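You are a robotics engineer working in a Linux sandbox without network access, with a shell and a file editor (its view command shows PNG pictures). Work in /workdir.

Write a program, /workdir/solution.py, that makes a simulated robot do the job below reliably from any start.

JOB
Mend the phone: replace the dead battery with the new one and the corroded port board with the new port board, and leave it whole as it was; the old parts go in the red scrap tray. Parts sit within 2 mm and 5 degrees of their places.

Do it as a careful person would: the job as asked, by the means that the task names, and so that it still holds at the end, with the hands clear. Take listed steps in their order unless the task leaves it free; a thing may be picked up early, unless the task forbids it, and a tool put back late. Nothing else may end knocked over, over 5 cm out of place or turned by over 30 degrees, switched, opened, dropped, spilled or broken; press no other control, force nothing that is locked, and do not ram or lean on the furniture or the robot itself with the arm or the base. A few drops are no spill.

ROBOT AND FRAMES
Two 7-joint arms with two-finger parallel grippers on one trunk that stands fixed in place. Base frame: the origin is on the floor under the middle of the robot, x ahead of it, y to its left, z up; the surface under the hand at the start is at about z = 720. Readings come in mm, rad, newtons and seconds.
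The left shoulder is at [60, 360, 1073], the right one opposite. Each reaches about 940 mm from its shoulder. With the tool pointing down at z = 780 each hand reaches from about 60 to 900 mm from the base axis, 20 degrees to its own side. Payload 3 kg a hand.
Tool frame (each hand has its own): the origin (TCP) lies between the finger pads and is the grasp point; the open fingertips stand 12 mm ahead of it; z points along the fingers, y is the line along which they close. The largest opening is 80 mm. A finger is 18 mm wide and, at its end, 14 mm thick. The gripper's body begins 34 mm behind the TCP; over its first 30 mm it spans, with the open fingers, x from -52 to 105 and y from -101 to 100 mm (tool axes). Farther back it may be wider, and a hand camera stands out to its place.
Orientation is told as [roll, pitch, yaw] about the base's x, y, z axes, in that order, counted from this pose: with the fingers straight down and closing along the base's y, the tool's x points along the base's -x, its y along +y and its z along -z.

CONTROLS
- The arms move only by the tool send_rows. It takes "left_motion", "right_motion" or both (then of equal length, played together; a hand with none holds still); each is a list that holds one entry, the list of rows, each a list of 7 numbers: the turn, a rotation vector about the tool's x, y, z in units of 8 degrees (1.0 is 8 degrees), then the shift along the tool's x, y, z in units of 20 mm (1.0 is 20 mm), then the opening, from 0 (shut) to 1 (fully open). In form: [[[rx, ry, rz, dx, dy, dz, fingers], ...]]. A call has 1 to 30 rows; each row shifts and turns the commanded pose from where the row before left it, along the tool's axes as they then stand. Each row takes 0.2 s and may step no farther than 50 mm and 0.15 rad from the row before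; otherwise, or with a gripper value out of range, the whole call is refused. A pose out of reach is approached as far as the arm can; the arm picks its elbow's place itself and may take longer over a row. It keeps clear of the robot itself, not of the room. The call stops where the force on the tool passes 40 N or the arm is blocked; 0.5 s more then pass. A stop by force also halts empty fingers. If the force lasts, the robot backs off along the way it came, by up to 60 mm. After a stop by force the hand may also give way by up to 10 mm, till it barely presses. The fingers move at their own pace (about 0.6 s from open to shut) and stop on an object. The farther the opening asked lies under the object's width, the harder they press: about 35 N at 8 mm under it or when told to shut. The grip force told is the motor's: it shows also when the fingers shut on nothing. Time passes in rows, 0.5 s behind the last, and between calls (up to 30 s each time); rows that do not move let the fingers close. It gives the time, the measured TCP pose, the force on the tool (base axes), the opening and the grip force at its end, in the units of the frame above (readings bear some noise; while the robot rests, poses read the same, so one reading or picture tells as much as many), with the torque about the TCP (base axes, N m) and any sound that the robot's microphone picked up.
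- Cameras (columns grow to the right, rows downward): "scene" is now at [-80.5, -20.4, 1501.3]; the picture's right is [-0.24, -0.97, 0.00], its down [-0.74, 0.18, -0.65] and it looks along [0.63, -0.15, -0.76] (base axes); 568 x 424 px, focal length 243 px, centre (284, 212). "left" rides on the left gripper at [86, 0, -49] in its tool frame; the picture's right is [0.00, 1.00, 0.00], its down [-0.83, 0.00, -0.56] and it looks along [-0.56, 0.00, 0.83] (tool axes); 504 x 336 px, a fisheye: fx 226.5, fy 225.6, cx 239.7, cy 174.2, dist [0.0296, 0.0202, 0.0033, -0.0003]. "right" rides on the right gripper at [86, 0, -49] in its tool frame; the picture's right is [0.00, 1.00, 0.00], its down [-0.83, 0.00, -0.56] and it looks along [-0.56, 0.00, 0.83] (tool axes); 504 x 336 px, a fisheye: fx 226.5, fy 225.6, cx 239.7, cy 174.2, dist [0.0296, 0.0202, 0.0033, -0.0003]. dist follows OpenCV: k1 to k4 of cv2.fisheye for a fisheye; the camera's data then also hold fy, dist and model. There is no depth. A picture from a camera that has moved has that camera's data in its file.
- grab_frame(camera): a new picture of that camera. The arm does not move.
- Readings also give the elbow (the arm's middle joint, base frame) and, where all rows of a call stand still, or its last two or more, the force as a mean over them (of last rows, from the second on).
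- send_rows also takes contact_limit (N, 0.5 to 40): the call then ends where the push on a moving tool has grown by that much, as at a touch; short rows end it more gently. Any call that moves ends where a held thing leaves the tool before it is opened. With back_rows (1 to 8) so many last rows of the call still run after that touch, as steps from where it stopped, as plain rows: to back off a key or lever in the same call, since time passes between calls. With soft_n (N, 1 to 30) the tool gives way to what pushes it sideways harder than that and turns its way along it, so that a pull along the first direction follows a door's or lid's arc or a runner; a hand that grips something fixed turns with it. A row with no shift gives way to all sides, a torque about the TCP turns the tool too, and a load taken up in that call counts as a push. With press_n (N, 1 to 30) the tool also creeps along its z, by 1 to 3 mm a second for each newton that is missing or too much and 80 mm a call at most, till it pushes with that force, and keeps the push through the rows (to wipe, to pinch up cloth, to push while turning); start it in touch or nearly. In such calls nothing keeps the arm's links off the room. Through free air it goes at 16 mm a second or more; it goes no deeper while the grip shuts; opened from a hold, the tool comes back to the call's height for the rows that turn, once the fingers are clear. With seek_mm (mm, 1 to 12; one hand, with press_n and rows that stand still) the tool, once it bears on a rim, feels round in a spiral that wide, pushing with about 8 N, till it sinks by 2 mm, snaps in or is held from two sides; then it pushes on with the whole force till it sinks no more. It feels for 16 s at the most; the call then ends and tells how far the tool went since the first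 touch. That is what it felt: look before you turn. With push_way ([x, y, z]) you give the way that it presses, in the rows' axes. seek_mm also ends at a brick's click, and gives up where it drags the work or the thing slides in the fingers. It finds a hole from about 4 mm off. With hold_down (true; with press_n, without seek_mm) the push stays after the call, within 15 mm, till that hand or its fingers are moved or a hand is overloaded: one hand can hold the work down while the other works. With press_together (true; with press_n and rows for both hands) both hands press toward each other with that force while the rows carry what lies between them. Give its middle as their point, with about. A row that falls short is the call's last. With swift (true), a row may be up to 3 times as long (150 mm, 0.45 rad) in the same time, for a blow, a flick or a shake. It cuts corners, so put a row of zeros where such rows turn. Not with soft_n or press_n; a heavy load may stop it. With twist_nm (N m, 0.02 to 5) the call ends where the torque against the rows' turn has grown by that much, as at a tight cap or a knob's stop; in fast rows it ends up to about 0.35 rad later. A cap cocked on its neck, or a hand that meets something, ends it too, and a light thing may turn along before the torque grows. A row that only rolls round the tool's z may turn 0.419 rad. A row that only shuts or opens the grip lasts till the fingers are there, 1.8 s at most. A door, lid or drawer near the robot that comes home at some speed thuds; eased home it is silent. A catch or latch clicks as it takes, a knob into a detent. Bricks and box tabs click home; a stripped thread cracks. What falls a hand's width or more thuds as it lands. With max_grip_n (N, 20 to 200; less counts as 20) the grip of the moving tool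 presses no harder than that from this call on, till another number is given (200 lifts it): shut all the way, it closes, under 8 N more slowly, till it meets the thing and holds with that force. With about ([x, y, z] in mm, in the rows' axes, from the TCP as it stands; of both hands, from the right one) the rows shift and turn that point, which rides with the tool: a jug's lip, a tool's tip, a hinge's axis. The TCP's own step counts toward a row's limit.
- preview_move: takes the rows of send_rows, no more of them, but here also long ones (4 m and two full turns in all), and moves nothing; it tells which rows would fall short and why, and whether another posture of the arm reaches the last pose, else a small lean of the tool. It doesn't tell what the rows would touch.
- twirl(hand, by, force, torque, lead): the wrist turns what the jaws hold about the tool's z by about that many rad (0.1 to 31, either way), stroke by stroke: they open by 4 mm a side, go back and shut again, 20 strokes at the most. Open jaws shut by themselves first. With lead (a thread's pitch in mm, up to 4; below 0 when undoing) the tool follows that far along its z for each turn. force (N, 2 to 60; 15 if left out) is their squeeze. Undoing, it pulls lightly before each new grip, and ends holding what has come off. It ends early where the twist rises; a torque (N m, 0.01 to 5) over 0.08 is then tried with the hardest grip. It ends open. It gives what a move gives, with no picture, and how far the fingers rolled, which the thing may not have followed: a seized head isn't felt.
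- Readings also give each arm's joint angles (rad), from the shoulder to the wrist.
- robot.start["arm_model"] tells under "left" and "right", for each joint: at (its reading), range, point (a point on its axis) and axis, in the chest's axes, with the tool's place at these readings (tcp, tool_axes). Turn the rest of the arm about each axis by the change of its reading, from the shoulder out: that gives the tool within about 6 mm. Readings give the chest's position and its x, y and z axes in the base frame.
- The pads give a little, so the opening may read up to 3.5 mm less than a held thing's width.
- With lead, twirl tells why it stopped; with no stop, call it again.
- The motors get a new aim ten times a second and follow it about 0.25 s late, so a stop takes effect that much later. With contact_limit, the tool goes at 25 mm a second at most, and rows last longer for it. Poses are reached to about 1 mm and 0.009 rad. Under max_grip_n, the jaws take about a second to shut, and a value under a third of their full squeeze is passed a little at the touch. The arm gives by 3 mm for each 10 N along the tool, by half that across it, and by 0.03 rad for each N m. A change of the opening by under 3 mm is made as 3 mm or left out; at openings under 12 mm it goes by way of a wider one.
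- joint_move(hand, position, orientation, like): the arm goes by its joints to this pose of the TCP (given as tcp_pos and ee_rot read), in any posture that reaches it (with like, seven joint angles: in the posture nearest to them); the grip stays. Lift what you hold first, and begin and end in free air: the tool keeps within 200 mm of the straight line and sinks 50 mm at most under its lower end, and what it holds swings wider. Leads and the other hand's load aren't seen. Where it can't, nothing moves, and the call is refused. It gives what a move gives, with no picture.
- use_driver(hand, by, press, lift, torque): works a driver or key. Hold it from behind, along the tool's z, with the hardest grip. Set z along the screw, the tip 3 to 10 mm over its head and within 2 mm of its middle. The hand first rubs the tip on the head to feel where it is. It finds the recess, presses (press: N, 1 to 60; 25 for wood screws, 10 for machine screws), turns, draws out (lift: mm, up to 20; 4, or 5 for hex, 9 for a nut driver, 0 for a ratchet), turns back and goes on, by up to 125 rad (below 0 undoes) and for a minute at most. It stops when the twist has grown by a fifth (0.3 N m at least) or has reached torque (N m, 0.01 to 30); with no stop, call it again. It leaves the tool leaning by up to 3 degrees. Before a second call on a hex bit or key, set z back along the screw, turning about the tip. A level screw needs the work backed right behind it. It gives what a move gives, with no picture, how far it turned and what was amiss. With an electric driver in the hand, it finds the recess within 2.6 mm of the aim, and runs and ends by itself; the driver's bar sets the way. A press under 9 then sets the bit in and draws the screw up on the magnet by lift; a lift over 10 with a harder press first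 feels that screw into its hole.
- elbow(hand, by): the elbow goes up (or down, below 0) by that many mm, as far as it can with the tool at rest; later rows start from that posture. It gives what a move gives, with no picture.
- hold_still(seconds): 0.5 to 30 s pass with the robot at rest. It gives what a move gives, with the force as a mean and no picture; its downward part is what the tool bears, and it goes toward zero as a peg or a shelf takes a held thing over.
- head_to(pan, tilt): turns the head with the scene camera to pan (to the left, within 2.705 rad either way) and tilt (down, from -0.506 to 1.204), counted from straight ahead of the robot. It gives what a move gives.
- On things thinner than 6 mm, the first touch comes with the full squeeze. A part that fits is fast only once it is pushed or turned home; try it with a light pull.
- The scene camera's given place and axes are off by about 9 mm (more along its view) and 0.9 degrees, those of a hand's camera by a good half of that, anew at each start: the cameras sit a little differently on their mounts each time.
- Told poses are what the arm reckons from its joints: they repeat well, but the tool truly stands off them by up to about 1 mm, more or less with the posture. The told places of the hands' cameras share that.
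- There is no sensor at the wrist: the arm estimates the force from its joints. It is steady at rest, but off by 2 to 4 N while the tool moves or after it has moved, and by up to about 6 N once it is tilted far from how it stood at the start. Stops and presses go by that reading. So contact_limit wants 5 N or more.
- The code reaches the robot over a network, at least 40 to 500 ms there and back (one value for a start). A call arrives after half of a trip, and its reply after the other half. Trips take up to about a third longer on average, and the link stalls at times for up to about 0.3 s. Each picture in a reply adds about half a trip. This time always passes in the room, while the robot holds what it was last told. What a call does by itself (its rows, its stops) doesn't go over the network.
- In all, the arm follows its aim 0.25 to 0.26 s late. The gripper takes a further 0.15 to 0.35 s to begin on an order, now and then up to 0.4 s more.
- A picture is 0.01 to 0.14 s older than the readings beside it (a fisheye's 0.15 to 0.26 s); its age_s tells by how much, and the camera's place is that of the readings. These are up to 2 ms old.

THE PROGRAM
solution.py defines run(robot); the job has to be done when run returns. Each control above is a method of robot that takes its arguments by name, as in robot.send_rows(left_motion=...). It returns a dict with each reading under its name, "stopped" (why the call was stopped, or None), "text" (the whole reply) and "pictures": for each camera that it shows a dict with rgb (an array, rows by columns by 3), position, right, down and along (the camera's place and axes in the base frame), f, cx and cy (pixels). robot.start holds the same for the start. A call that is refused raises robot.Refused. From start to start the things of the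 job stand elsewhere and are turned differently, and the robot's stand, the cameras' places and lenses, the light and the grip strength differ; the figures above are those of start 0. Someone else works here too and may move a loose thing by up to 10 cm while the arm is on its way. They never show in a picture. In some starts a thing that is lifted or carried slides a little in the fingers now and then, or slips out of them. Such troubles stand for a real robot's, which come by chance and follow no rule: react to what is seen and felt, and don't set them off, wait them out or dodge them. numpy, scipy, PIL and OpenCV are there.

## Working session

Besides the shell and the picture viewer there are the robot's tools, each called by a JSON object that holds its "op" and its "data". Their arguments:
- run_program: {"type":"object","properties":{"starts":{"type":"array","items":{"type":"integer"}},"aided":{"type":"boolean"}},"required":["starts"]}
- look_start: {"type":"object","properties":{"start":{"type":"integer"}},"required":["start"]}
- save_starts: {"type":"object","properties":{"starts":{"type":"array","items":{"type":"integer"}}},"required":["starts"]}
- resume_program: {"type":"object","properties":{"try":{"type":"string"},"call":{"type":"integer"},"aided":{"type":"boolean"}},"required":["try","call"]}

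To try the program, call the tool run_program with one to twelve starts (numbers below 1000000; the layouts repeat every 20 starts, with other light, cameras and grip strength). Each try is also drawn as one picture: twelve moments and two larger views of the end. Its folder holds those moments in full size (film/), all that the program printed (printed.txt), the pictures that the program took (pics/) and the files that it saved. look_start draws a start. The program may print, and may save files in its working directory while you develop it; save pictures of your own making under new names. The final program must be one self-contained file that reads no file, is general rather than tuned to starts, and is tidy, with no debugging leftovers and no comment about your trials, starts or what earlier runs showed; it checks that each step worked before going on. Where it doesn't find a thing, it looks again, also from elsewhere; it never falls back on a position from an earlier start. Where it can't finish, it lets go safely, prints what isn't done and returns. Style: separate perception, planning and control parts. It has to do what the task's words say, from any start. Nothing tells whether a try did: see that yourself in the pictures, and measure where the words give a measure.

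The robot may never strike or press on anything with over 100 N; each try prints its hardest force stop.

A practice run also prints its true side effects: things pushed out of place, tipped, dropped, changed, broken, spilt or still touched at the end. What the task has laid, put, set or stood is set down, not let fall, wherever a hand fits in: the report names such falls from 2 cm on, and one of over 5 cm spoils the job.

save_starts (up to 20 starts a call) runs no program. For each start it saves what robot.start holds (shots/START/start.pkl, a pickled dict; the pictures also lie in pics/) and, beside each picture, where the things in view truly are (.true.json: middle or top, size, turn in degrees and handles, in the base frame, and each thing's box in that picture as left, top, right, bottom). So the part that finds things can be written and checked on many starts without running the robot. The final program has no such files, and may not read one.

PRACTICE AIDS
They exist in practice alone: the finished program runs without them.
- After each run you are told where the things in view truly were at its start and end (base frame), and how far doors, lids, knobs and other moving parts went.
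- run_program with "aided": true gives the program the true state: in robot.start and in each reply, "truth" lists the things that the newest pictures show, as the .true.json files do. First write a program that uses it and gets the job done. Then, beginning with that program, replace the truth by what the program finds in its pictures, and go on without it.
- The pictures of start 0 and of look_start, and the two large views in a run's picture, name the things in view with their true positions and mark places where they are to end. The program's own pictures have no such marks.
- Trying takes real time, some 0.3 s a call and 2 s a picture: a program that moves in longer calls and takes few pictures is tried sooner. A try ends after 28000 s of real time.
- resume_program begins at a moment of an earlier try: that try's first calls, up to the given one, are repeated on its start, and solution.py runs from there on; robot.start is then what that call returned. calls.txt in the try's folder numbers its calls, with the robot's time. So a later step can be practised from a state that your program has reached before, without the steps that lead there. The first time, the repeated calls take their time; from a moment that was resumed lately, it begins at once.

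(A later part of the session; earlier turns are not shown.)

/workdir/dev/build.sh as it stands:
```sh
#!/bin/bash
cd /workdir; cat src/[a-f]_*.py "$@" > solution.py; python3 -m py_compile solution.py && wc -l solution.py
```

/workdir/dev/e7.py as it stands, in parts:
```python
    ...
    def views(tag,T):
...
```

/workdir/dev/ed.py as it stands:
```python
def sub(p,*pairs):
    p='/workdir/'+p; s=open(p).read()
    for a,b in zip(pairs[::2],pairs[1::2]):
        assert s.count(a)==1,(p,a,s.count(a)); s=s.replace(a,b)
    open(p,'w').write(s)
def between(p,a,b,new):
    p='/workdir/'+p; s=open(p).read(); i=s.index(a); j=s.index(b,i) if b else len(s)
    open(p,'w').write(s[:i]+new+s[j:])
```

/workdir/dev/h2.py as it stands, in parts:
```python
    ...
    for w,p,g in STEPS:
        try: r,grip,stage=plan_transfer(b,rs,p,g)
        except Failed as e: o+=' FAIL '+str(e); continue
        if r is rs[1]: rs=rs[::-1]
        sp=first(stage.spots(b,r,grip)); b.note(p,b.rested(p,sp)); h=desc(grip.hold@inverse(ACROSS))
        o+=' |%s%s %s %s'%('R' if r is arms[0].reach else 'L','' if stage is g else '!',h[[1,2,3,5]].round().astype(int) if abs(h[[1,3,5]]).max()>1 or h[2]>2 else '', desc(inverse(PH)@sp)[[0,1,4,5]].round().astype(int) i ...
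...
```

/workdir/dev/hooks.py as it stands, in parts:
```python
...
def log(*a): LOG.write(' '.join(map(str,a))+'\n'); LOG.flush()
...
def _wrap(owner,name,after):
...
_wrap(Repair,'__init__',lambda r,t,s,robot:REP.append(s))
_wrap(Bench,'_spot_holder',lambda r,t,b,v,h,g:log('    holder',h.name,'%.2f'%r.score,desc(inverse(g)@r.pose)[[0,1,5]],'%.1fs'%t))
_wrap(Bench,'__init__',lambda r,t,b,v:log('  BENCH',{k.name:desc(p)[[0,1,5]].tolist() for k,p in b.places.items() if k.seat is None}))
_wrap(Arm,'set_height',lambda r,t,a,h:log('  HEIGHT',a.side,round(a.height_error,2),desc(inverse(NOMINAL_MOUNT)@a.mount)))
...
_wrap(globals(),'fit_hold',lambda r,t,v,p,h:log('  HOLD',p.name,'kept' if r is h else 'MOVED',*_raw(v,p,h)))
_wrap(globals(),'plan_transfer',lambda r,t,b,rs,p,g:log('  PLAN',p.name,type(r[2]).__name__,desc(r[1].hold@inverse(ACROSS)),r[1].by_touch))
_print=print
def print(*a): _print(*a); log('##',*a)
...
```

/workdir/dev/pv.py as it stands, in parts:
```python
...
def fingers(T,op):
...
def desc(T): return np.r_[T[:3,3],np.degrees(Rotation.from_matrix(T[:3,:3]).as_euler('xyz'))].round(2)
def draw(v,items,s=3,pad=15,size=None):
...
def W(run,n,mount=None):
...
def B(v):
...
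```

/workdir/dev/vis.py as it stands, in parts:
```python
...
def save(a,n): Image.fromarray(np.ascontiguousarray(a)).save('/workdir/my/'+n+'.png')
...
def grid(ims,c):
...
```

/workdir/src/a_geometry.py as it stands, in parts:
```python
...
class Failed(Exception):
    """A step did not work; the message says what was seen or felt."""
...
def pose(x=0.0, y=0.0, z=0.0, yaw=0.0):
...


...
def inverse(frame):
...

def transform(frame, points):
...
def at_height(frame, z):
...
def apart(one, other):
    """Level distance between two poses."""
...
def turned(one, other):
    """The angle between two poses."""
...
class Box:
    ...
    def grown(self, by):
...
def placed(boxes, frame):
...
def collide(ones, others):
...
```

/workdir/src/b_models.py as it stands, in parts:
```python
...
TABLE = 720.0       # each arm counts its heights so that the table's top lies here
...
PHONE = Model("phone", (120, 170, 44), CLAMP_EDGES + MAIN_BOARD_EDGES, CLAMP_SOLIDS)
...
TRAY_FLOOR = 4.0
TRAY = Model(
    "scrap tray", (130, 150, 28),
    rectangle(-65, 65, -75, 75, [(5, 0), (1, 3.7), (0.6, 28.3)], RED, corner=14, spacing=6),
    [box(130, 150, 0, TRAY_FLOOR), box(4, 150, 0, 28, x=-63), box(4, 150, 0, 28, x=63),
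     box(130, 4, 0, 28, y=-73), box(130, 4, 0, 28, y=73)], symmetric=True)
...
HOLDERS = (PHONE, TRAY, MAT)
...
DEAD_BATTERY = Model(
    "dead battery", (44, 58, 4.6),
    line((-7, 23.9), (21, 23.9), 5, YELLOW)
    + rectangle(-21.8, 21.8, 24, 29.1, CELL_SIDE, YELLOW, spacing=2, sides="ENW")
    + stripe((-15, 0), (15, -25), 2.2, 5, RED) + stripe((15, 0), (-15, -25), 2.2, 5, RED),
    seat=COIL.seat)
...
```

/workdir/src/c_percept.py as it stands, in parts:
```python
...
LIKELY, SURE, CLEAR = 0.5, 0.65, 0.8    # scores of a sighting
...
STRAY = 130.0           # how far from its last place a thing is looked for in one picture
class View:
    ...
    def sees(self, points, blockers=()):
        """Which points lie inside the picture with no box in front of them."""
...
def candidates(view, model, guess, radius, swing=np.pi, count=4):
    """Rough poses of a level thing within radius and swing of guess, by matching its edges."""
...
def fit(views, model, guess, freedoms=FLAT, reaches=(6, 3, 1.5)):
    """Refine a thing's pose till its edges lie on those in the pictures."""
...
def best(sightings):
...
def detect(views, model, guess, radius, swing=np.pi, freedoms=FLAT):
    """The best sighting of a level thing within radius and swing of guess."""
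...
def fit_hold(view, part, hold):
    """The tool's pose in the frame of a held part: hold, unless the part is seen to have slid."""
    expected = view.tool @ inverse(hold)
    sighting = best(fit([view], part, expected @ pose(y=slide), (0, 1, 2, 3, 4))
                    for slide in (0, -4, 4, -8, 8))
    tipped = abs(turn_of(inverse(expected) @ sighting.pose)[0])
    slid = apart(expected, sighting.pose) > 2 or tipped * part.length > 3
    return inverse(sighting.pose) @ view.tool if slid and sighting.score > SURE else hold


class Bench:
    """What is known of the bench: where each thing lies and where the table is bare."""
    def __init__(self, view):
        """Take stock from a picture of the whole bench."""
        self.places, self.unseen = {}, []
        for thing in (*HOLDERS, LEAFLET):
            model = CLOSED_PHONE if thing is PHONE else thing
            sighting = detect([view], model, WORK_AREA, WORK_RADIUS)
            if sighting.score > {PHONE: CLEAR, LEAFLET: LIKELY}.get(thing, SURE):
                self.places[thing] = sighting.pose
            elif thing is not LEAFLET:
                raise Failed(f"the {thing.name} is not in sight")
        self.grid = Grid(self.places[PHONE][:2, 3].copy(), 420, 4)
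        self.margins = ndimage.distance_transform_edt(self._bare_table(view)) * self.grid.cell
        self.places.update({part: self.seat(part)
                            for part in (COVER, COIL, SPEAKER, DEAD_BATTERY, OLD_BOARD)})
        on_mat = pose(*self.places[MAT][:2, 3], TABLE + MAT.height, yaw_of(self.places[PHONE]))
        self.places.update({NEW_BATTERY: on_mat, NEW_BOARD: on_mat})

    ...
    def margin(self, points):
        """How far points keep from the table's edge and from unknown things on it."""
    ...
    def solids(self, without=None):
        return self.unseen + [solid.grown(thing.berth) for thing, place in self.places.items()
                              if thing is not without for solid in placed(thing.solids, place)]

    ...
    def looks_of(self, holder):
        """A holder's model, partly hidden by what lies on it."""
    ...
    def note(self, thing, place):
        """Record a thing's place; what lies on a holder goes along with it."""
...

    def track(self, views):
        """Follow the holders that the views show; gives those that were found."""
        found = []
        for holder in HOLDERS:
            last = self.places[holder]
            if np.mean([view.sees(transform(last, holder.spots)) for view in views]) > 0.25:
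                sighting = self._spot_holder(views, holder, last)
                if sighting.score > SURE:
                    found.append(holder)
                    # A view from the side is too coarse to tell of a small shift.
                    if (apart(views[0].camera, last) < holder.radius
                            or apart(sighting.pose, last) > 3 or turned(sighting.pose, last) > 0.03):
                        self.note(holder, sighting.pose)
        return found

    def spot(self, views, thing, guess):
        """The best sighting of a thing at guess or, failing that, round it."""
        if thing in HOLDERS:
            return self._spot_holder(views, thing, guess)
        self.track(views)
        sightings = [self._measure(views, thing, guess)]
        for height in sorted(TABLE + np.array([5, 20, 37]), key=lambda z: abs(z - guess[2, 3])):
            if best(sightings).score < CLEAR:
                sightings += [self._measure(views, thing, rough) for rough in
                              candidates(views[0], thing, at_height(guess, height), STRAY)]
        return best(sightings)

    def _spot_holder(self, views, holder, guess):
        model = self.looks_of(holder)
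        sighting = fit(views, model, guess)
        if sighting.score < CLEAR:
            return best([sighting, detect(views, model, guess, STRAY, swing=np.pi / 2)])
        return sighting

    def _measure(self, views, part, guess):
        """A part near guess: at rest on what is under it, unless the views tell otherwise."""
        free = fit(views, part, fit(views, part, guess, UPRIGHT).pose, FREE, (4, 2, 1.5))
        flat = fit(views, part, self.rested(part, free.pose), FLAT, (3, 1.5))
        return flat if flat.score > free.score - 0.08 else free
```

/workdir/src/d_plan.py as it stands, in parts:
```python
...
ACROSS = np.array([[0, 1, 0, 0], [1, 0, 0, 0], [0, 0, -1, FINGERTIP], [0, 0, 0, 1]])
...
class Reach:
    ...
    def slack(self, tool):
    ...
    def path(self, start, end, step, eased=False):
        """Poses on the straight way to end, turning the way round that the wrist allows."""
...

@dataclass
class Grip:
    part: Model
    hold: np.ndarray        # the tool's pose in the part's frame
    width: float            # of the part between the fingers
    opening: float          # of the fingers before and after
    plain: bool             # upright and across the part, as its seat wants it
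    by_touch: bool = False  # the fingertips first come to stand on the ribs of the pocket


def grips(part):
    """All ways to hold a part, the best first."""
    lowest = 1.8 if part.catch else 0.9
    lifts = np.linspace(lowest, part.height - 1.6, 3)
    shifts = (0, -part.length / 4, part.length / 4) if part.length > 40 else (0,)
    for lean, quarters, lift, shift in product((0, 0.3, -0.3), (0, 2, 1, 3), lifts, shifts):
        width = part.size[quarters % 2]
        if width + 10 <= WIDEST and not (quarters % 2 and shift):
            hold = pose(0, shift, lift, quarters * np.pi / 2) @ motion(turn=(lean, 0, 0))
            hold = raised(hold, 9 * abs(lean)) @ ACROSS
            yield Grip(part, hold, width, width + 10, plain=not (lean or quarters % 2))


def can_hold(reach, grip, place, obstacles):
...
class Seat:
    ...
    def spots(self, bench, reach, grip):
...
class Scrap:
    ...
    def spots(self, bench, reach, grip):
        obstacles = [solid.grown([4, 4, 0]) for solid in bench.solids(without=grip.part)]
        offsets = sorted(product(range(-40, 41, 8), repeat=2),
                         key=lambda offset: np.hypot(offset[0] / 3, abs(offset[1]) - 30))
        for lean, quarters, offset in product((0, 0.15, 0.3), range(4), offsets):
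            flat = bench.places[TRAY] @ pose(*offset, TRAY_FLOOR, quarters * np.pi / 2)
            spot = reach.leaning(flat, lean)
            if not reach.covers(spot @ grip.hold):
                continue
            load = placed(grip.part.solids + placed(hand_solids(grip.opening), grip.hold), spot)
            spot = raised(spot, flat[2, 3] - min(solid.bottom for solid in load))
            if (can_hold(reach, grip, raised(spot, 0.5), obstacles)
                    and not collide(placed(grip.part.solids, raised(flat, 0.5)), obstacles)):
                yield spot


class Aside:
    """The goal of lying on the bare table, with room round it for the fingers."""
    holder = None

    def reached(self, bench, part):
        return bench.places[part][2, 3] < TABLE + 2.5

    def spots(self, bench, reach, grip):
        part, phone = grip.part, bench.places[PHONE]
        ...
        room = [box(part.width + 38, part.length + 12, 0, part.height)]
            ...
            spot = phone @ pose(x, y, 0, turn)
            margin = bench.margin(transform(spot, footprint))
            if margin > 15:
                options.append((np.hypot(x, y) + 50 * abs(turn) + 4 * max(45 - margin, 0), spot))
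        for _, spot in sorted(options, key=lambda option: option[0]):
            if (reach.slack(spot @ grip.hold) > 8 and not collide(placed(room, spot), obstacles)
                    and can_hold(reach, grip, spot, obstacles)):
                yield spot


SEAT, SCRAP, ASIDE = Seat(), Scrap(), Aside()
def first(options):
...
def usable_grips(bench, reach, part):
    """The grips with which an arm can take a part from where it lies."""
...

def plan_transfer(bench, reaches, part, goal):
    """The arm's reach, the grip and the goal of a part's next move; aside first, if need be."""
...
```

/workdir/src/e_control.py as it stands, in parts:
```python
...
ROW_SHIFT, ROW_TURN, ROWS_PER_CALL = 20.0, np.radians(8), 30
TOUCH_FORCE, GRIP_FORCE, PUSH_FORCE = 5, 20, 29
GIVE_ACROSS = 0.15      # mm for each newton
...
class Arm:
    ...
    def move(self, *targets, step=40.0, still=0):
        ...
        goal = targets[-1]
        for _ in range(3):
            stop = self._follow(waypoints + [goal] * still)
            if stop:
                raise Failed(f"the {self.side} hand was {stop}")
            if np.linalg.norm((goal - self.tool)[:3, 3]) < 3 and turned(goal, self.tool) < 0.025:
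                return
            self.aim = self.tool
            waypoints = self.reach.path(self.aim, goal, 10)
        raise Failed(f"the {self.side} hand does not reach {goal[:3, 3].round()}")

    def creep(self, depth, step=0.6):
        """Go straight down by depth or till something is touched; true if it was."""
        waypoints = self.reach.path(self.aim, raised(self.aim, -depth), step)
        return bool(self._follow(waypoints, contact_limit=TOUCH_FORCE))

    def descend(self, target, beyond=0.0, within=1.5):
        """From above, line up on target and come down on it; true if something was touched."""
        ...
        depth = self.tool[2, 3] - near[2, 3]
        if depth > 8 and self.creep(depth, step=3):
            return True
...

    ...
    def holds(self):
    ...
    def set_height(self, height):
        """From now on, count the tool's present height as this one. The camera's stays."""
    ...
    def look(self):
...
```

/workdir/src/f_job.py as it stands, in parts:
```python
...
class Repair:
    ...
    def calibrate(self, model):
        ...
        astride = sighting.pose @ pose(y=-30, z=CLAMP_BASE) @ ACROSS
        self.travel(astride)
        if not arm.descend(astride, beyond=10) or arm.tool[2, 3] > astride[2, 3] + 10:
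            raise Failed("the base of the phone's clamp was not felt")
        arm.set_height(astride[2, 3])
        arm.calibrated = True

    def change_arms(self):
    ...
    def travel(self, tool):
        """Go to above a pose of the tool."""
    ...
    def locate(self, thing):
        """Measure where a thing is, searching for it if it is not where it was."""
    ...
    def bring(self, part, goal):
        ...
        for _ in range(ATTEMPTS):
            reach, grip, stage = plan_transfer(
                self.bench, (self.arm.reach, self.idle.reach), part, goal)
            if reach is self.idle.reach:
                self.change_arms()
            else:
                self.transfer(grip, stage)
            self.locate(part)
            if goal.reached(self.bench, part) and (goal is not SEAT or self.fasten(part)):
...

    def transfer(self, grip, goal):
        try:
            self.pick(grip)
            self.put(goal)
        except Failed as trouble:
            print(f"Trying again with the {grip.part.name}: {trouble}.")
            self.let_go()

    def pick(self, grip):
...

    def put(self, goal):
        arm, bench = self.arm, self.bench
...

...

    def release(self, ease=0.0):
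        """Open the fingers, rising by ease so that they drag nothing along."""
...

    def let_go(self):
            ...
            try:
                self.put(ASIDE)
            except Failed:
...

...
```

```bash
cd /workdir && grep -h "HOLD new b" runs/013_start*/log.txt | head -3; grep "truth red\|holder scrap\|SPOT.*tray" runs/013_start6/log.txt | sed 's/  */ /g' | head -30; cd dev; cat > i2.py <<'E'
from pv import *
ims=[]
v0=W('013_start6',117); T=B(v0).places[TRAY]; print(desc(T), v0.P['truth']['red scrap tray'])
for n in (117,119,121):
    v=W('013_start6',n); s=fit([v],TRAY,T); print(n,s.score,desc(s.pose)); ims.append(draw(v,[(TRAY,s.pose)],s=2))
save(grid(ims[:2],1),'a')
E
python3 i2.py
```

```text
  HOLD new battery kept [ 0.6 -1.  -0.1  0.2 -0.3 -0. ] 0.96
  HOLD new battery kept [ 0.2 -0.8 -0.3 -0.1 -0.3  0. ] 0.97
  HOLD new battery kept [ 0.3 -0.7  0.2 -0.6 -0.6  0. ] 0.96
 holder scrap tray 0.93 [-6.6 10.5 0.9] 0.2s
 holder scrap tray 0.98 [-1.5 0.8 -0.1] 0.0s
 SPOT 28 scrap tray 0.98 [ 754.6 -141.9 720. 0. 0. 0.2] vs guess [-1.5 0.8 0. -0.1] 0.0s
 holder scrap tray 0.73 [ -2.2 9.6 -89.9] 0.1s
 holder scrap tray 0.75 [ 0.4 12.4 -0.1] 0.2s
 holder scrap tray 1.00 [ 10.2 -9.7 -90.1] 0.3s
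 holder scrap tray 0.93 [ 0.2 -8.2 0.1] 0.0s
 holder scrap tray 1.00 [-0.3 9.1 -0. ] 0.0s
 holder scrap tray 1.00 [ 0.1 0. -0. ] 0.0s
 holder scrap tray 1.00 [ 0.1 -0.2 -0.2] 0.0s
 holder scrap tray 1.00 [ 0.2 -0.4 0.1] 0.0s
 holder scrap tray 0.98 [ 0.1 -0.3 0.1] 0.0s
[ 764.75 -132.54  720.      0.      0.    -89.85] [ 755. -143.  734. -180.    0.]
117 0.42857142857142855 [ 764.79 -132.61  720.      0.      0.    -89.88]
119 0.3220338983050847 [ 764.97 -131.94  720.      0.      0.    -89.63]
121 0.35185185185185186 [ 765.31 -131.82  720.      0.      0.    -89.73]
```

View /workdir/my/a.png

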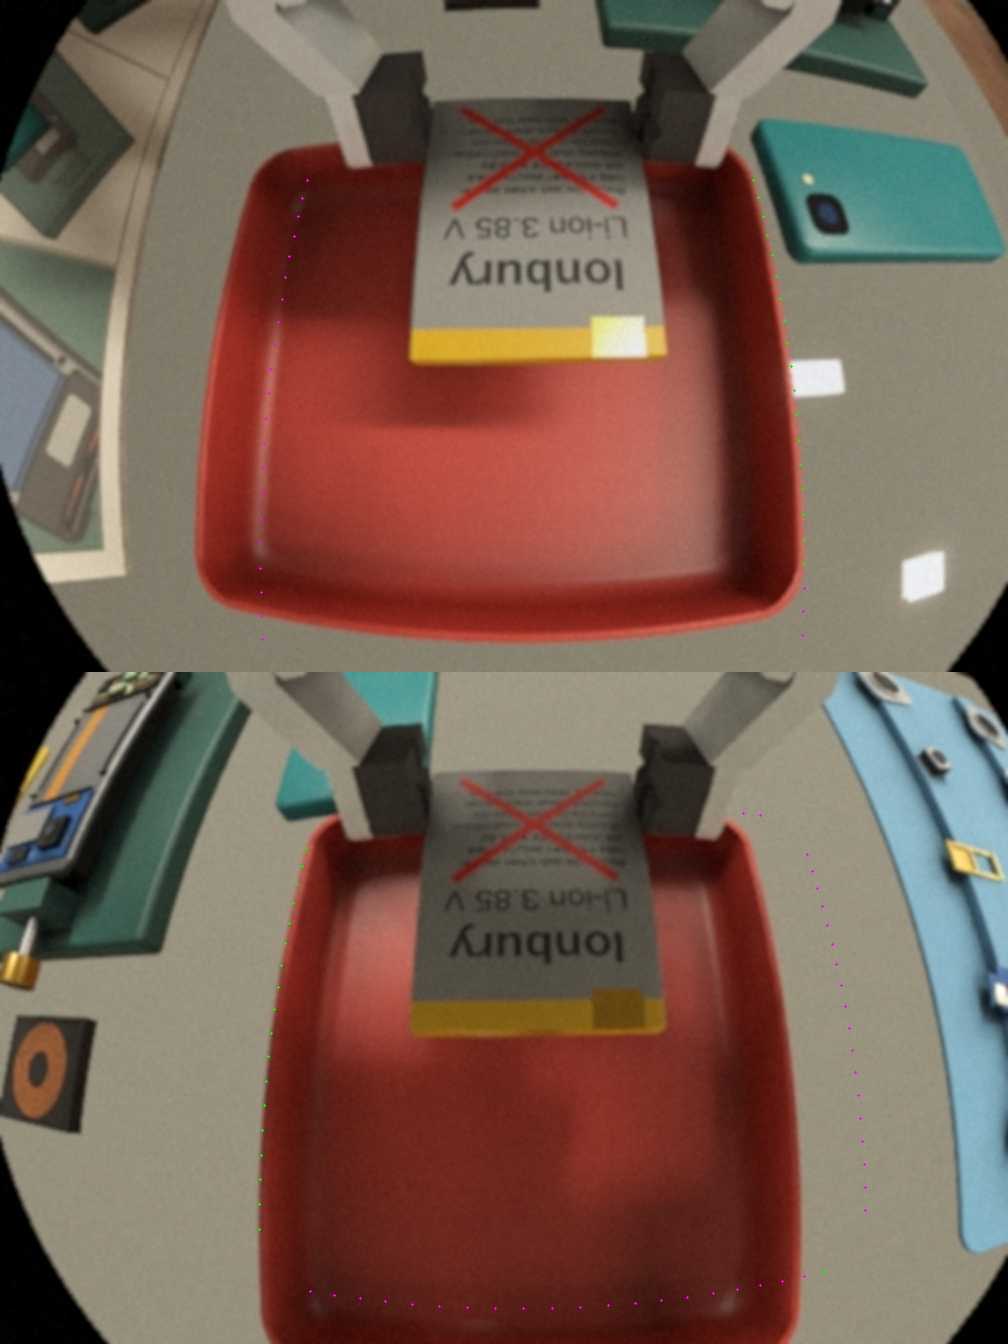

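```bash
cd /workdir && cat > /tmp/e.py <<'E'
import sys; sys.path.insert(0,'/workdir/dev')
from ed import *
P='src/c_percept.py'
sub(P,'self.places, self.unseen = {}, []','self.places = {}',
'''        return self.unseen + [solid.grown(thing.berth) for thing, place in self.places.items()
                              if thing is not without for solid in placed(thing.solids, place)]''',
'''        return [solid.grown(thing.berth) for thing, place in self.places.items()
                if thing is not without for solid in placed(thing.solids, place)]''')
between(P,'    def track(self','    def _measure','''    def track(self, views):
        """Follow the holders that the views show; gives those that are still in their places."""
        unmoved = []
        for holder in HOLDERS:
            last, model = self.places[holder], self.looks_of(holder)
            if np.mean([view.sees(transform(last, holder.spots)) for view in views]) < 0.25:
                continue
            sighting = fit(views, model, last)
            if sighting.score > SURE:
                unmoved.append(holder)
                # A view from the side is too coarse to tell of a small shift.
                if apart(views[0].camera, last) < holder.radius:
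                    self.note(holder, sighting.pose)
            elif sighting.score < LIKELY:
                sighting = detect(views, model, last, STRAY, swing=0.5)
                if sighting.score > CLEAR and apart(sighting.pose, last) > 15:
                    self.note(holder, sighting.pose)
        return unmoved

    def spot(self, views, thing, guess):
        """The best sighting of a thing at guess or, failing that, round it."""
        if thing in HOLDERS:
            model = self.looks_of(thing)
            sightings = [fit(views, model, guess)]
            if best(sightings).score < CLEAR:
                sightings.append(detect(views, model, guess, STRAY, swing=np.pi / 2))
            return best(sightings)
        self.track(views)
        sightings = [self._measure(views, thing, guess)]
        for height in sorted(TABLE + np.array([5, 20, 37]), key=lambda z: abs(z - guess[2, 3])):
            if best(sightings).score < CLEAR:
                sightings += [self._measure(views, thing, rough) for rough in
                              candidates(views[0], thing, at_height(guess, height), STRAY)]
        return best(sightings)

''')
P='src/d_plan.py'
sub(P,'''    for lean, quarters, lift, shift in product((0, 0.3, -0.3), (0, 2, 1, 3), lifts, shifts):''',
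'''    leans = (0, 0.3, -0.3, 0.55, -0.55)
    for lean, quarters, lift, shift in product(leans, (0, 2, 1, 3), lifts, shifts):''',
'''        offsets = sorted(product(range(-40, 41, 8), repeat=2),
                         key=lambda offset: np.hypot(offset[0] / 3, abs(offset[1]) - 30))
        for lean, quarters, offset in product((0, 0.15, 0.3), range(4), offsets):
            flat = bench.places[TRAY] @ pose(*offset, TRAY_FLOOR, quarters * np.pi / 2)
''','''        offsets = sorted(product(range(-48, 49, 8), repeat=2),
                         key=lambda offset: np.hypot(offset[0] / 3, abs(offset[1]) - 30))
        floors = (TRAY_FLOOR, TRAY_FLOOR + DEAD_BATTERY.height)
        for lean, floor, quarters, offset in product((0, 0.15, 0.3, 0.55), floors, range(4), offsets):
            flat = bench.places[TRAY] @ pose(*offset, floor, quarters * np.pi / 2)
''',
'''            margin = bench.margin(transform(spot, footprint))
            if margin > 15:
                options.append((np.hypot(x, y) + 50 * abs(turn) + 4 * max(45 - margin, 0), spot))
        for _, spot in sorted(options, key=lambda option: option[0]):
            if (reach.slack(spot @ grip.hold) > 8 and not collide(placed(room, spot), obstacles)
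                    and can_hold(reach, grip, spot, obstacles)):
                yield spot
''','''            margin, slack = bench.margin(transform(spot, footprint)), reach.slack(spot @ grip.hold)
            if min(margin, slack) > 15:
                tightness = 4 * max(45 - margin, 0) + 2 * max(STRAY - slack, 0)
                options.append((np.hypot(x, y) + 80 * abs(turn) + tightness, spot))
        for _, spot in sorted(options, key=lambda option: option[0]):
            if not collide(placed(room, spot), obstacles) and can_hold(reach, grip, spot, obstacles):
                yield spot
''','''with room round it for the fingers."""''','''within easy reach and with room for the fingers."""''')
between(P,'def plan_transfer',None,'''@dataclass
class Transfer:
    reach: Reach
    grip: Grip
    goal: object
    spot: np.ndarray


def plan_transfer(bench, reaches, part, goal):
    """A part's next move: to its goal or, where no grip serves both ends, aside first."""
    for stage, reach in product((goal, ASIDE), reaches):
        for grip in islice(usable_grips(bench, reach, part), 40):
            for spot in stage.spots(bench, reach, grip):
                return Transfer(reach, grip, stage, spot)
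    raise Failed(f"no hand can get at the {part.name}")


''')
P='src/e_control.py'
sub(P,'TOUCH_FORCE, GRIP_FORCE, PUSH_FORCE = 5, 20, 29','TOUCH_FORCE, GUARD_FORCE, GRIP_FORCE, PUSH_FORCE = 6, 10, 20, 29',
'def creep(self, depth, step=0.6):','def creep(self, depth, step=0.6, force=TOUCH_FORCE):',
'contact_limit=TOUCH_FORCE))','contact_limit=force))',
'self.creep(depth, step=3):','self.creep(depth, step=3, force=GUARD_FORCE):')
P='src/f_job.py'
sub(P,'''        self.travel(astride)
        if not arm.descend(astride, beyond=10) or arm.tool[2, 3] > astride[2, 3] + 10:
            raise Failed("the base of the phone's clamp was not felt")
        arm.set_height(astride[2, 3])
        arm.calibrated = True
''','''        for _ in range(3):
            self.travel(astride)
            if arm.descend(astride, beyond=10) and arm.tool[2, 3] < astride[2, 3] + 5:
                arm.set_height(astride[2, 3])
                arm.calibrated = True
                return
        raise Failed("the base of the phone's clamp was not felt")
''','''            reach, grip, stage = plan_transfer(
                self.bench, (self.arm.reach, self.idle.reach), part, goal)
            if reach is self.idle.reach:
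                self.change_arms()
            else:
                self.transfer(grip, stage)
''','''            plan = plan_transfer(self.bench, (self.arm.reach, self.idle.reach), part, goal)
            if plan.reach is self.idle.reach:
                self.change_arms()
            else:
                self.carry_out(plan)
''','''    def transfer(self, grip, goal):
        try:
            self.pick(grip)
            self.put(goal)
        except Failed as trouble:
            print(f"Trying again with the {grip.part.name}: {trouble}.")
''','''    def carry_out(self, plan):
        try:
            self.pick(plan.grip)
            self.put(plan.goal, plan.spot)
        except Failed as trouble:
            print(f"Trying again with the {plan.grip.part.name}: {trouble}.")
''','self.put(ASIDE)','self.put(ASIDE, self.free_spot(ASIDE))')
between(P,'    def put(self','    def release','''    def put(self, goal, spot):
        """Set the held part down at spot or, if that will not do, elsewhere at its goal."""
        blocked = []
        for _ in range(4):
            self.travel(spot @ self.arm.grip.hold)
            seen = self.check_spot(goal.holder, spot) if goal.holder else spot
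            if apart(seen, spot) < 5:
                if self.lower(seen, exact=goal is SEAT):
                    return
                blocked.append(seen)
            spot = self.free_spot(goal, blocked)
        raise Failed("it would not go down in its place")

    def free_spot(self, goal, blocked=()):
        for spot in goal.spots(self.bench, self.arm.reach, self.arm.grip):
            if all(apart(spot, other) > 25 for other in blocked):
                return spot
        raise Failed("there is no room to put it down")

    def check_spot(self, holder, spot):
        """Look at the held part and the holder under it; gives where spot on it now lies."""
        grip, view = self.arm.grip, self.arm.look()
        if holder is PHONE:
            grip.hold = fit_hold(view, grip.part, grip.hold)
        on_holder = inverse(self.bench.places[holder]) @ spot
        if holder not in self.bench.track([view]):
            self.locate(holder)
            self.travel(spot @ grip.hold)
        return self.bench.places[holder] @ on_holder

    def lower(self, spot, exact):
        """Lower the held part on spot and let go; false if it does not come to rest there."""
        arm = self.arm
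        target, arm.heard = spot @ arm.grip.hold, ""
        touched = arm.descend(target, beyond=6, within=0.5 if exact else 1.5)
        if not arm.holds():
            raise Failed("it left the fingers")
        # It may have slid down between the pads, by its own height at the most.
        if not touched or arm.tool[2, 3] > target[2, 3] + arm.grip.part.height + 1:
            return False
        self.release(ease=0 if exact else 0.8)
        return True

''')
sub('dev/hooks.py',"""_wrap(Bench,'_spot_holder',lambda r,t,b,v,h,g:log('    holder',h.name,'%.2f'%r.score,desc(inverse(g)@r.pose)[[0,1,5]],'%.1fs'%t))
""","""_note=Bench.note
def _note2(b,thing,place):
    if thing in HOLDERS and (apart(place,b.places[thing])>1.2 or turned(place,b.places[thing])>.01): log('    NOTE',thing.name,desc(inverse(b.places[thing])@place)[[0,1,5]])
    _note(b,thing,place)
Bench.note=_note2
_wrap(Bench,'track',lambda r,t,b,v:len(v)==1 and log('    track',[(h.name[:5],round(float(fit(v,b.looks_of(h),b.places[h]).score),2)) for h in r]))
""","type(r[2]).__name__,desc(r[1].hold@inverse(ACROSS)),r[1].by_touch)","type(r.goal).__name__,desc(r.grip.hold@inverse(ACROSS)),r.grip.by_touch,desc(r.spot),'%.1fs'%t)")
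sub('dev/h2.py','r,grip,stage=plan_transfer(b,rs,p,g)','r,grip,stage,sp=vars(plan_transfer(b,rs,p,g)).values()','sp=first(stage.spots(b,r,grip)); ','')
E
python3 /tmp/e.py && dev/build.sh dev/hooks.py && cd dev && python3 h2.py | sed 's/  */ /g; s/\[ /[/g'
cd ..; for p in "back cover" "coil plate" "loudspeaker" "new battery" "new port board"; do grep -h "HOLD $p" runs/013_start*/log.txt | python3 -c "
import sys,re,numpy as np
np.set_printoptions(suppress=True,precision=2,linewidth=150)
A=np.array([re.search(r'\[(.*)\]',l).group(1).split()+[l.split()[-1]] for l in sys.stdin],float)
print('$p',len(A),'med',np.median(A,0),'min',A.min(0),'max',A.max(0))
"| sed 's/  */ /g'; done
```

```text
1418 solution.py
0 6s leaf [2. 9. 0.] |R [0 168 0 0] |R [120 -24 0 0] |R [120 -72 0 0] |R [-195 157 0 0] |R [-195 109 0 0] |R |R |R |R |R 2s
1 6s leaf [9. 7. 0.] |R [120 -60 0 0] |R [0 132 0 0] |R [0 -120 0 0] |R [-195 93 0 0] |R [-195 157 0 0] |R |R |R |R |R 1s
2 6s leaf [5. -1. 0.] |R [-120 -36 0 0] |R [0 132 0 0] |R [120 -72 0 0] |R [-195 93 0 0] |R [-235 109 0 90] |R |R |R |R |R 2s
3 7s leaf [6. 1. -1.] |R [120 -72 0 0] |R [0 132 0 0] |R [36 -120 0 0] |R [-195 93 0 0] |R [-195 149 0 0] |R |R [-14 1 0 0] |R |R |R 2s
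4 7s leaf [6. 8. -0.] |R [120 0 0 0] |R [0 132 0 0] |R [0 -120 0 0] |R [-195 93 0 0] |R [-195 157 0 0] |R |R [-14 1 0 0] |R |R |R 2s
5 8s leaf [6. 3. -0.] |R [120 -12 0 0] |R [0 132 0 0] |R [132 -108 0 0] |R [-171 109 2 90] |R [-155 141 0 90] |R |R |R |R |R 2s
6 6s leaf [9. 4. -1.] |R [0 168 0 0] |R [84 132 0 0] |R [48 -120 0 0] |R [-195 93 0 0] |R [-195 157 0 0] |R |R |R |R |R 2s
7 7s |L [-120 -36 0 0] |L [0 -132 0 0] |L [-84 -132 0 0] |L [-195 93 0 0] |L [-235 109 0 90] |R |R |R |R |L 2s
8 6s leaf [6. 2. -0.] |R [120 -60 0 0] |R [0 132 0 0] |R [204 0 0 0] |R [-195 157 0 0] |R [-195 109 0 0] |R |R |R |R |R 2s
9 6s leaf [1. 1. 0.] |R [48 168 0 0] |R [120 -36 0 0] |R [-36 132 0 0] |R [-195 93 0 0] |R [-235 109 0 90] |R |R |R |R |R 2s
10 7s leaf [1. 10. -2.] |R [144 -84 0 90] |R [24 -132 0 0] |R [0 120 0 0] |R [-171 141 0 90] |R [-171 141 0 90] |R |R |R |R |R 2s
11 6s leaf [3. 1. 2.] |R [-120 -36 0 0] |R [120 -84 0 0] |R [0 120 0 0] |R [-195 93 0 0] |R [-235 109 0 90] |R |R |R |R |R 2s
12 6s leaf [4. 1. 1.] |R [120 -60 0 0] |R [0 132 0 0] |R [36 -120 0 0] |R [-195 93 0 0] |R [-195 157 0 0] |R |R |R |R |R 2s
13 6s leaf [-1. 9. 2.] |R [0 168 0 0] |R [120 -48 0 0] |R [48 -120 0 0] |R [-195 93 0 0] |R [-195 157 0 0] |R |R |R |R |R 1s
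14 6s leaf [11. 3. -0.] |R [-48 144 0 90] |R [120 -120 0 0] |R [84 120 0 0] |R [-195 149 0 0] |R [-155 109 0 90] |R |R |R |R |R 2s
15 6s leaf [8. -7. -1.] |R [120 -84 0 0] |R [0 132 0 0] |R [36 -120 0 0] |R [-195 93 0 0] |R [-195 149 0 0] |R |R |R |R |R 1s
16 7s leaf [3. -1. 1.] |R [120 -36 0 0] |R [0 132 0 0] |R [0 -120 0 0] |R [-195 93 0 0] |R [-195 157 0 0] |R |R |R |R |R 1s
17 6s leaf [4. -0. -1.] |R [0 168 0 0] |R [84 144 0 0] |R [0 -120 0 0] |R [-195 93 0 0] |R [-195 157 0 0] |R |R |R |R |R 1s
18 6s leaf [6. -2. 1.] |R [120 -36 0 0] |R [0 132 0 0] |R [36 -120 0 0] |R [-195 93 0 0] |R [-195 149 0 0] |R |R |R |R |R 1s
19 6s leaf [4. 1. 1.] |R [-120 -36 0 0] |R [0 132 0 0] |R [12 -120 0 0] |R [-195 93 0 0] |R [-195 149 0 0] |R |R |R |R |R 1s
back cover 18 med [0.05 0.3 0.5 0. 0.1 0. 0.9 ] min [-0.3 -0.4 -0.8 -0.2 -0.6 0. 0.75] max [0.2 0.8 1.4 0.3 0.7 0. 1. ]
coil plate 20 med [ 0.1 -0.2 0.2 -0.2 0.05 0. 0.95] min [ 0.1 -0.5 -0.1 -0.5 -0.1 -0. 0.87] max [ 0.4 0.2 0.5 0.2 0.3 -0. 1. ]
loudspeaker 23 med [ 0.1 0. 0. -0.4 -0.2 0. 0.92] min [ 0. -0.8 -3.2 -11.6 -0.7 0. 0.14] max [0.4 0.5 0.6 0.3 0.3 0. 1. ]
new battery 9 med [ 0.3 -0.7 -0.1 -0.1 -0.3 0. 0.96] min [ 0.1 -1. -0.5 -1. -1. -0. 0.92] max [ 0.6 -0.4 0.2 0.4 1.2 -0. 0.98]
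new port board 10 med [ 0.4 0.55 1.1 6.4 -1.35 0. 0.73] min [-0.2 -0.8 0.3 -2.7 -2.3 -0.1 0.65] max [0.7 1. 2. 8.6 0.7 0.1 0.9]
```

View /workdir/my/a.png

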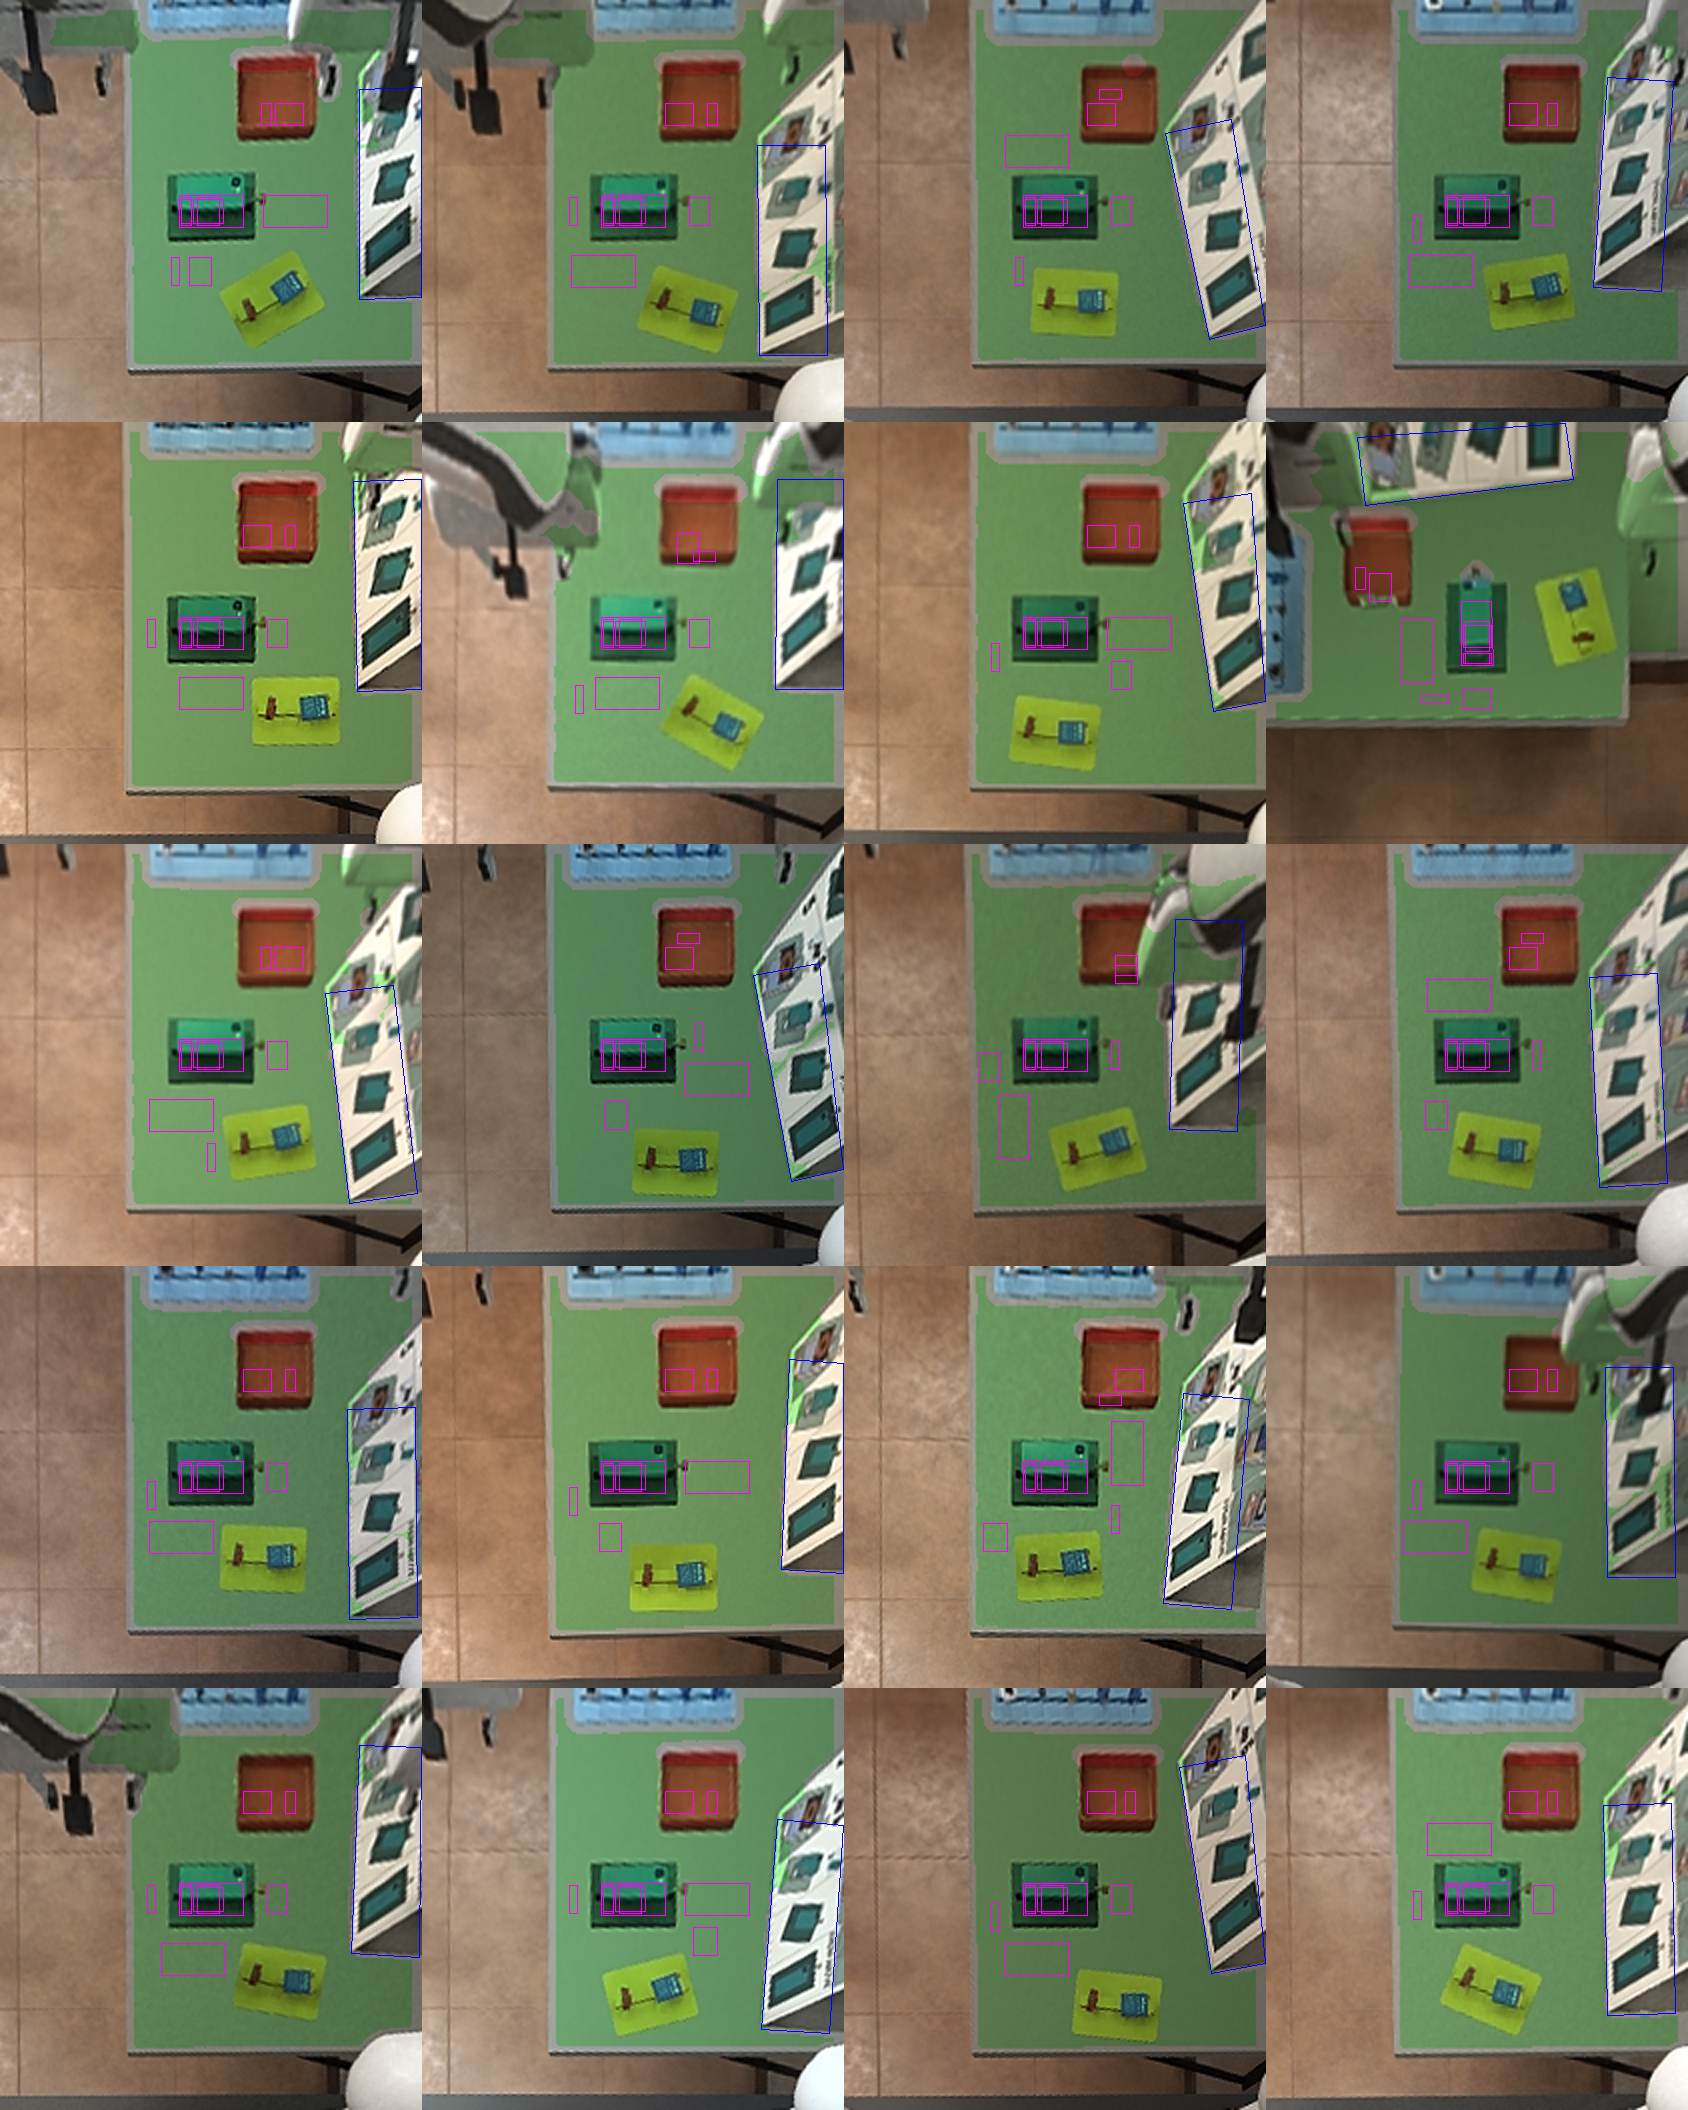

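```bash
cd /workdir && cat > /tmp/e.py <<'E'
import sys; sys.path.insert(0,'/workdir/dev')
from ed import *
sub('src/d_plan.py','for lean, floor, quarters, offset in product((0, 0.15, 0.3, 0.55), floors, range(4), offsets):','for floor, lean, quarters, offset in product(floors, leans, range(4), offsets):',
'floors = (TRAY_FLOOR, TRAY_FLOOR + DEAD_BATTERY.height)','floors, leans = (TRAY_FLOOR, TRAY_FLOOR + DEAD_BATTERY.height), (0, 0.15, 0.3, 0.55)',
'4 * max(45 - margin, 0) + 2 * max(STRAY - slack, 0)','4 * max(70 - margin, 0) + 3 * max(STRAY - slack, 0)','80 * abs(turn)','120 * abs(turn)')
sub('src/c_percept.py','tipped * part.length > 3','tipped * part.length > 5')
E
python3 /tmp/e.py && dev/build.sh dev/hooks.py; grep -B6 -A12 "HOLD loudspeaker.* 0.14" runs/013_start*/log.txt | sed 's/  */ /g; s/\[ /[/g; s/runs.013_//; s/.log.txt//' | cut -c1-130; cd dev;  python3 h2.py | sed 's/  */ /g; s/\[ /[/g; s/leaf [^|]*//' | cut -c1-110
```

```text
1418 solution.py
start4-74 t168 r n4 [560. -18.8 769.8] [0.1 0. 90. ] o52.4 g18 F[0.4 0.7 0. ] 
start4-75 t170 r n4 [560.1 -18.8 779.2] [0.1 0. 90. ] o52.4 g18 F[0.2 0.6 -1.1] pop 
start4- truth loudspeaker [560. -19. 768. -180. 0.]
start4-76 t174 r n13 [560. -187.8 779.1] [0.1 0. 90. ] o52.1 g18 F[-1.7 0.1 -0.4] 
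start4- truth loudspeaker [560. -188. 765. -180. 0.]
start4-77 pic right
start4: HOLD loudspeaker kept [0.2 0.5 -3.2 -11.6 -0.2 -0. ] 0.14
start4- holder phone 0.86 [-0.9 -0.1 -0.2] 0.0s
start4- holder scrap tray 0.68 [-0. -1.3 -0.3] 0.1s
start4- holder mat of new parts 1.00 [-0.1 -0.1 0. ] 0.0s
start4-78 t178 r n13 [560.1 -187.9 741.6] [0.1 0. 90.1] o52.1 g17 F[-1.3 0.9 0.1] CL 
start4- truth loudspeaker [560. -188. 727. -180. 0.]
start4-79 t179 r n1 [560.2 -187.8 741.6] [0.1 0. 90. ] o52.1 g17 F[-1.2 1. 0.3] 
start4-80 t182 r n21 [559.9 -187.8 736.4] [0.1 0. 90. ] o52.1 g18 F[-0.7 0.4 0.1] CL touch
start4- truth loudspeaker [560. -188. 723. -180. 0.]
start4-81 t183 r n3 [559.9 -188.1 737.3] [0.1 0. 90. ] o61.2 g0 F[-0.6 0.5 -0.3] 
start4-82 t186 r n8 [588. -125.4 783. ] [0.1 0. 90. ] o61.2 g0 F[-0.6 -1.1 -0.3] 
start4-83 pic right
start4-84 t188 r n7 [531.9 -125.4 783.3] [0.1 0. 90. ] o61.2 g0 F[-0.7 0.1 0.4] 
0 6s |R [0 168 0 0] |R [120 -24 0 0] |R [120 -72 0 0] |R [-195 157 0 0] |R [-195 109 0 0] |R |R |R |R |R 1s
1 6s |R [-120 -36 0 0] |R [120 -12 0 0] |R [0 120 0 0] |R [-195 93 0 0] |R [-195 157 0 0] |R |R |R |R |R 1s
2 6s |R [-120 -36 0 0] |R [0 132 0 0] |R [120 -72 0 0] |R [-195 93 0 0] |R [-235 109 0 90] |R |R |R |R |R 2s
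3 6s |R [120 -72 0 0] |R [0 132 0 0] |R [204 -12 0 0] |R [-195 93 0 0] |R [-195 149 0 0] |R |R [-14 1 0 0] |R 
4 6s |R [120 0 0 0] |R [0 132 0 0] |R [120 -96 0 0] |R [-195 93 0 0] |R [-195 157 0 0] |R |R [-14 1 0 0] |R |R
5 6s |R [120 -12 0 0] |R [0 132 0 0] |R [0 180 0 0] |R [-171 109 2 90] |R [-195 157 17 -1] |R |R |R |R |R 2s
6 7s |R [24 168 0 0] |R [-60 132 0 0] |R [108 120 0 0] |R [-195 93 0 0] |R [-195 157 0 0] |R |R |R |R |R 2s
7 7s |L [-120 -36 0 0] |L [-204 -24 0 0] |L [0 -120 0 0] |L [-195 93 0 0] |L [-235 109 0 90] |R |R |R |L |L 2s
8 7s |R [120 -60 0 0] |R [0 132 0 0] |R [204 0 0 0] |R [-195 157 0 0] |R [-195 109 0 0] |R |R |R |R |R 2s
9 7s |R [72 168 0 0] |R [120 -36 0 0] |R [-12 132 0 0] |R [-195 93 0 0] |R [-235 109 0 90] |R |R |R |R |R 2s
10 7s |R [144 -84 0 90] |R [-120 12 0 0] |R [0 120 0 0] |R [-171 141 0 90] |R [-195 93 8 0] |R |R |R |R |R 3s
11 7s |R [-120 -36 0 0] |R [120 -84 0 0] |R [0 120 0 0] |R [-195 93 0 0] |R [-235 109 0 90] |R |R |R |R |R 2s
12 7s |R [-36 168 0 0] |R [120 -24 0 0] |R [120 -72 0 0] |R [-195 93 0 0] |R [-195 157 0 0] |R |R |R |R |R 1s
13 8s |R [0 168 0 0] |R [120 -48 0 0] |R [120 -96 0 0] |R [-195 93 0 0] |R [-195 157 0 0] |R |R |R |R |R 1s
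14 7s |R [-48 144 0 90] |R [120 -120 0 0] |R [84 120 0 0] |R [-195 149 0 0] |R [-155 109 0 90] |R |R |R |R |R 
15 6s |R [-48 144 0 90] |R [120 -48 0 0] |R [120 -96 0 0] |R [-195 93 0 0] |R [-195 149 0 0] |R |R |R |R |R 2s
16 6s |R [120 -36 0 0] |R [0 132 0 0] |R [-120 24 0 0] |R [-195 93 0 0] |R [-195 157 0 0] |R |R |R |R |R 1s
17 7s |R [-48 168 0 0] |R [36 132 0 0] |R [120 -96 0 0] |R [-195 93 0 0] |R [-195 157 0 0] |R |R |R |R |R 2s
18 6s |R [120 -36 0 0] |R [0 132 0 0] |R [84 120 0 0] |R [-195 93 0 0] |R [-195 149 0 0] |R |R |R |R |R 1s
19 7s |R [-120 -36 0 0] |R [0 132 0 0] |R [84 120 0 0] |R [-195 93 0 0] |R [-195 149 0 0] |R |R |R |R |R 1s
```

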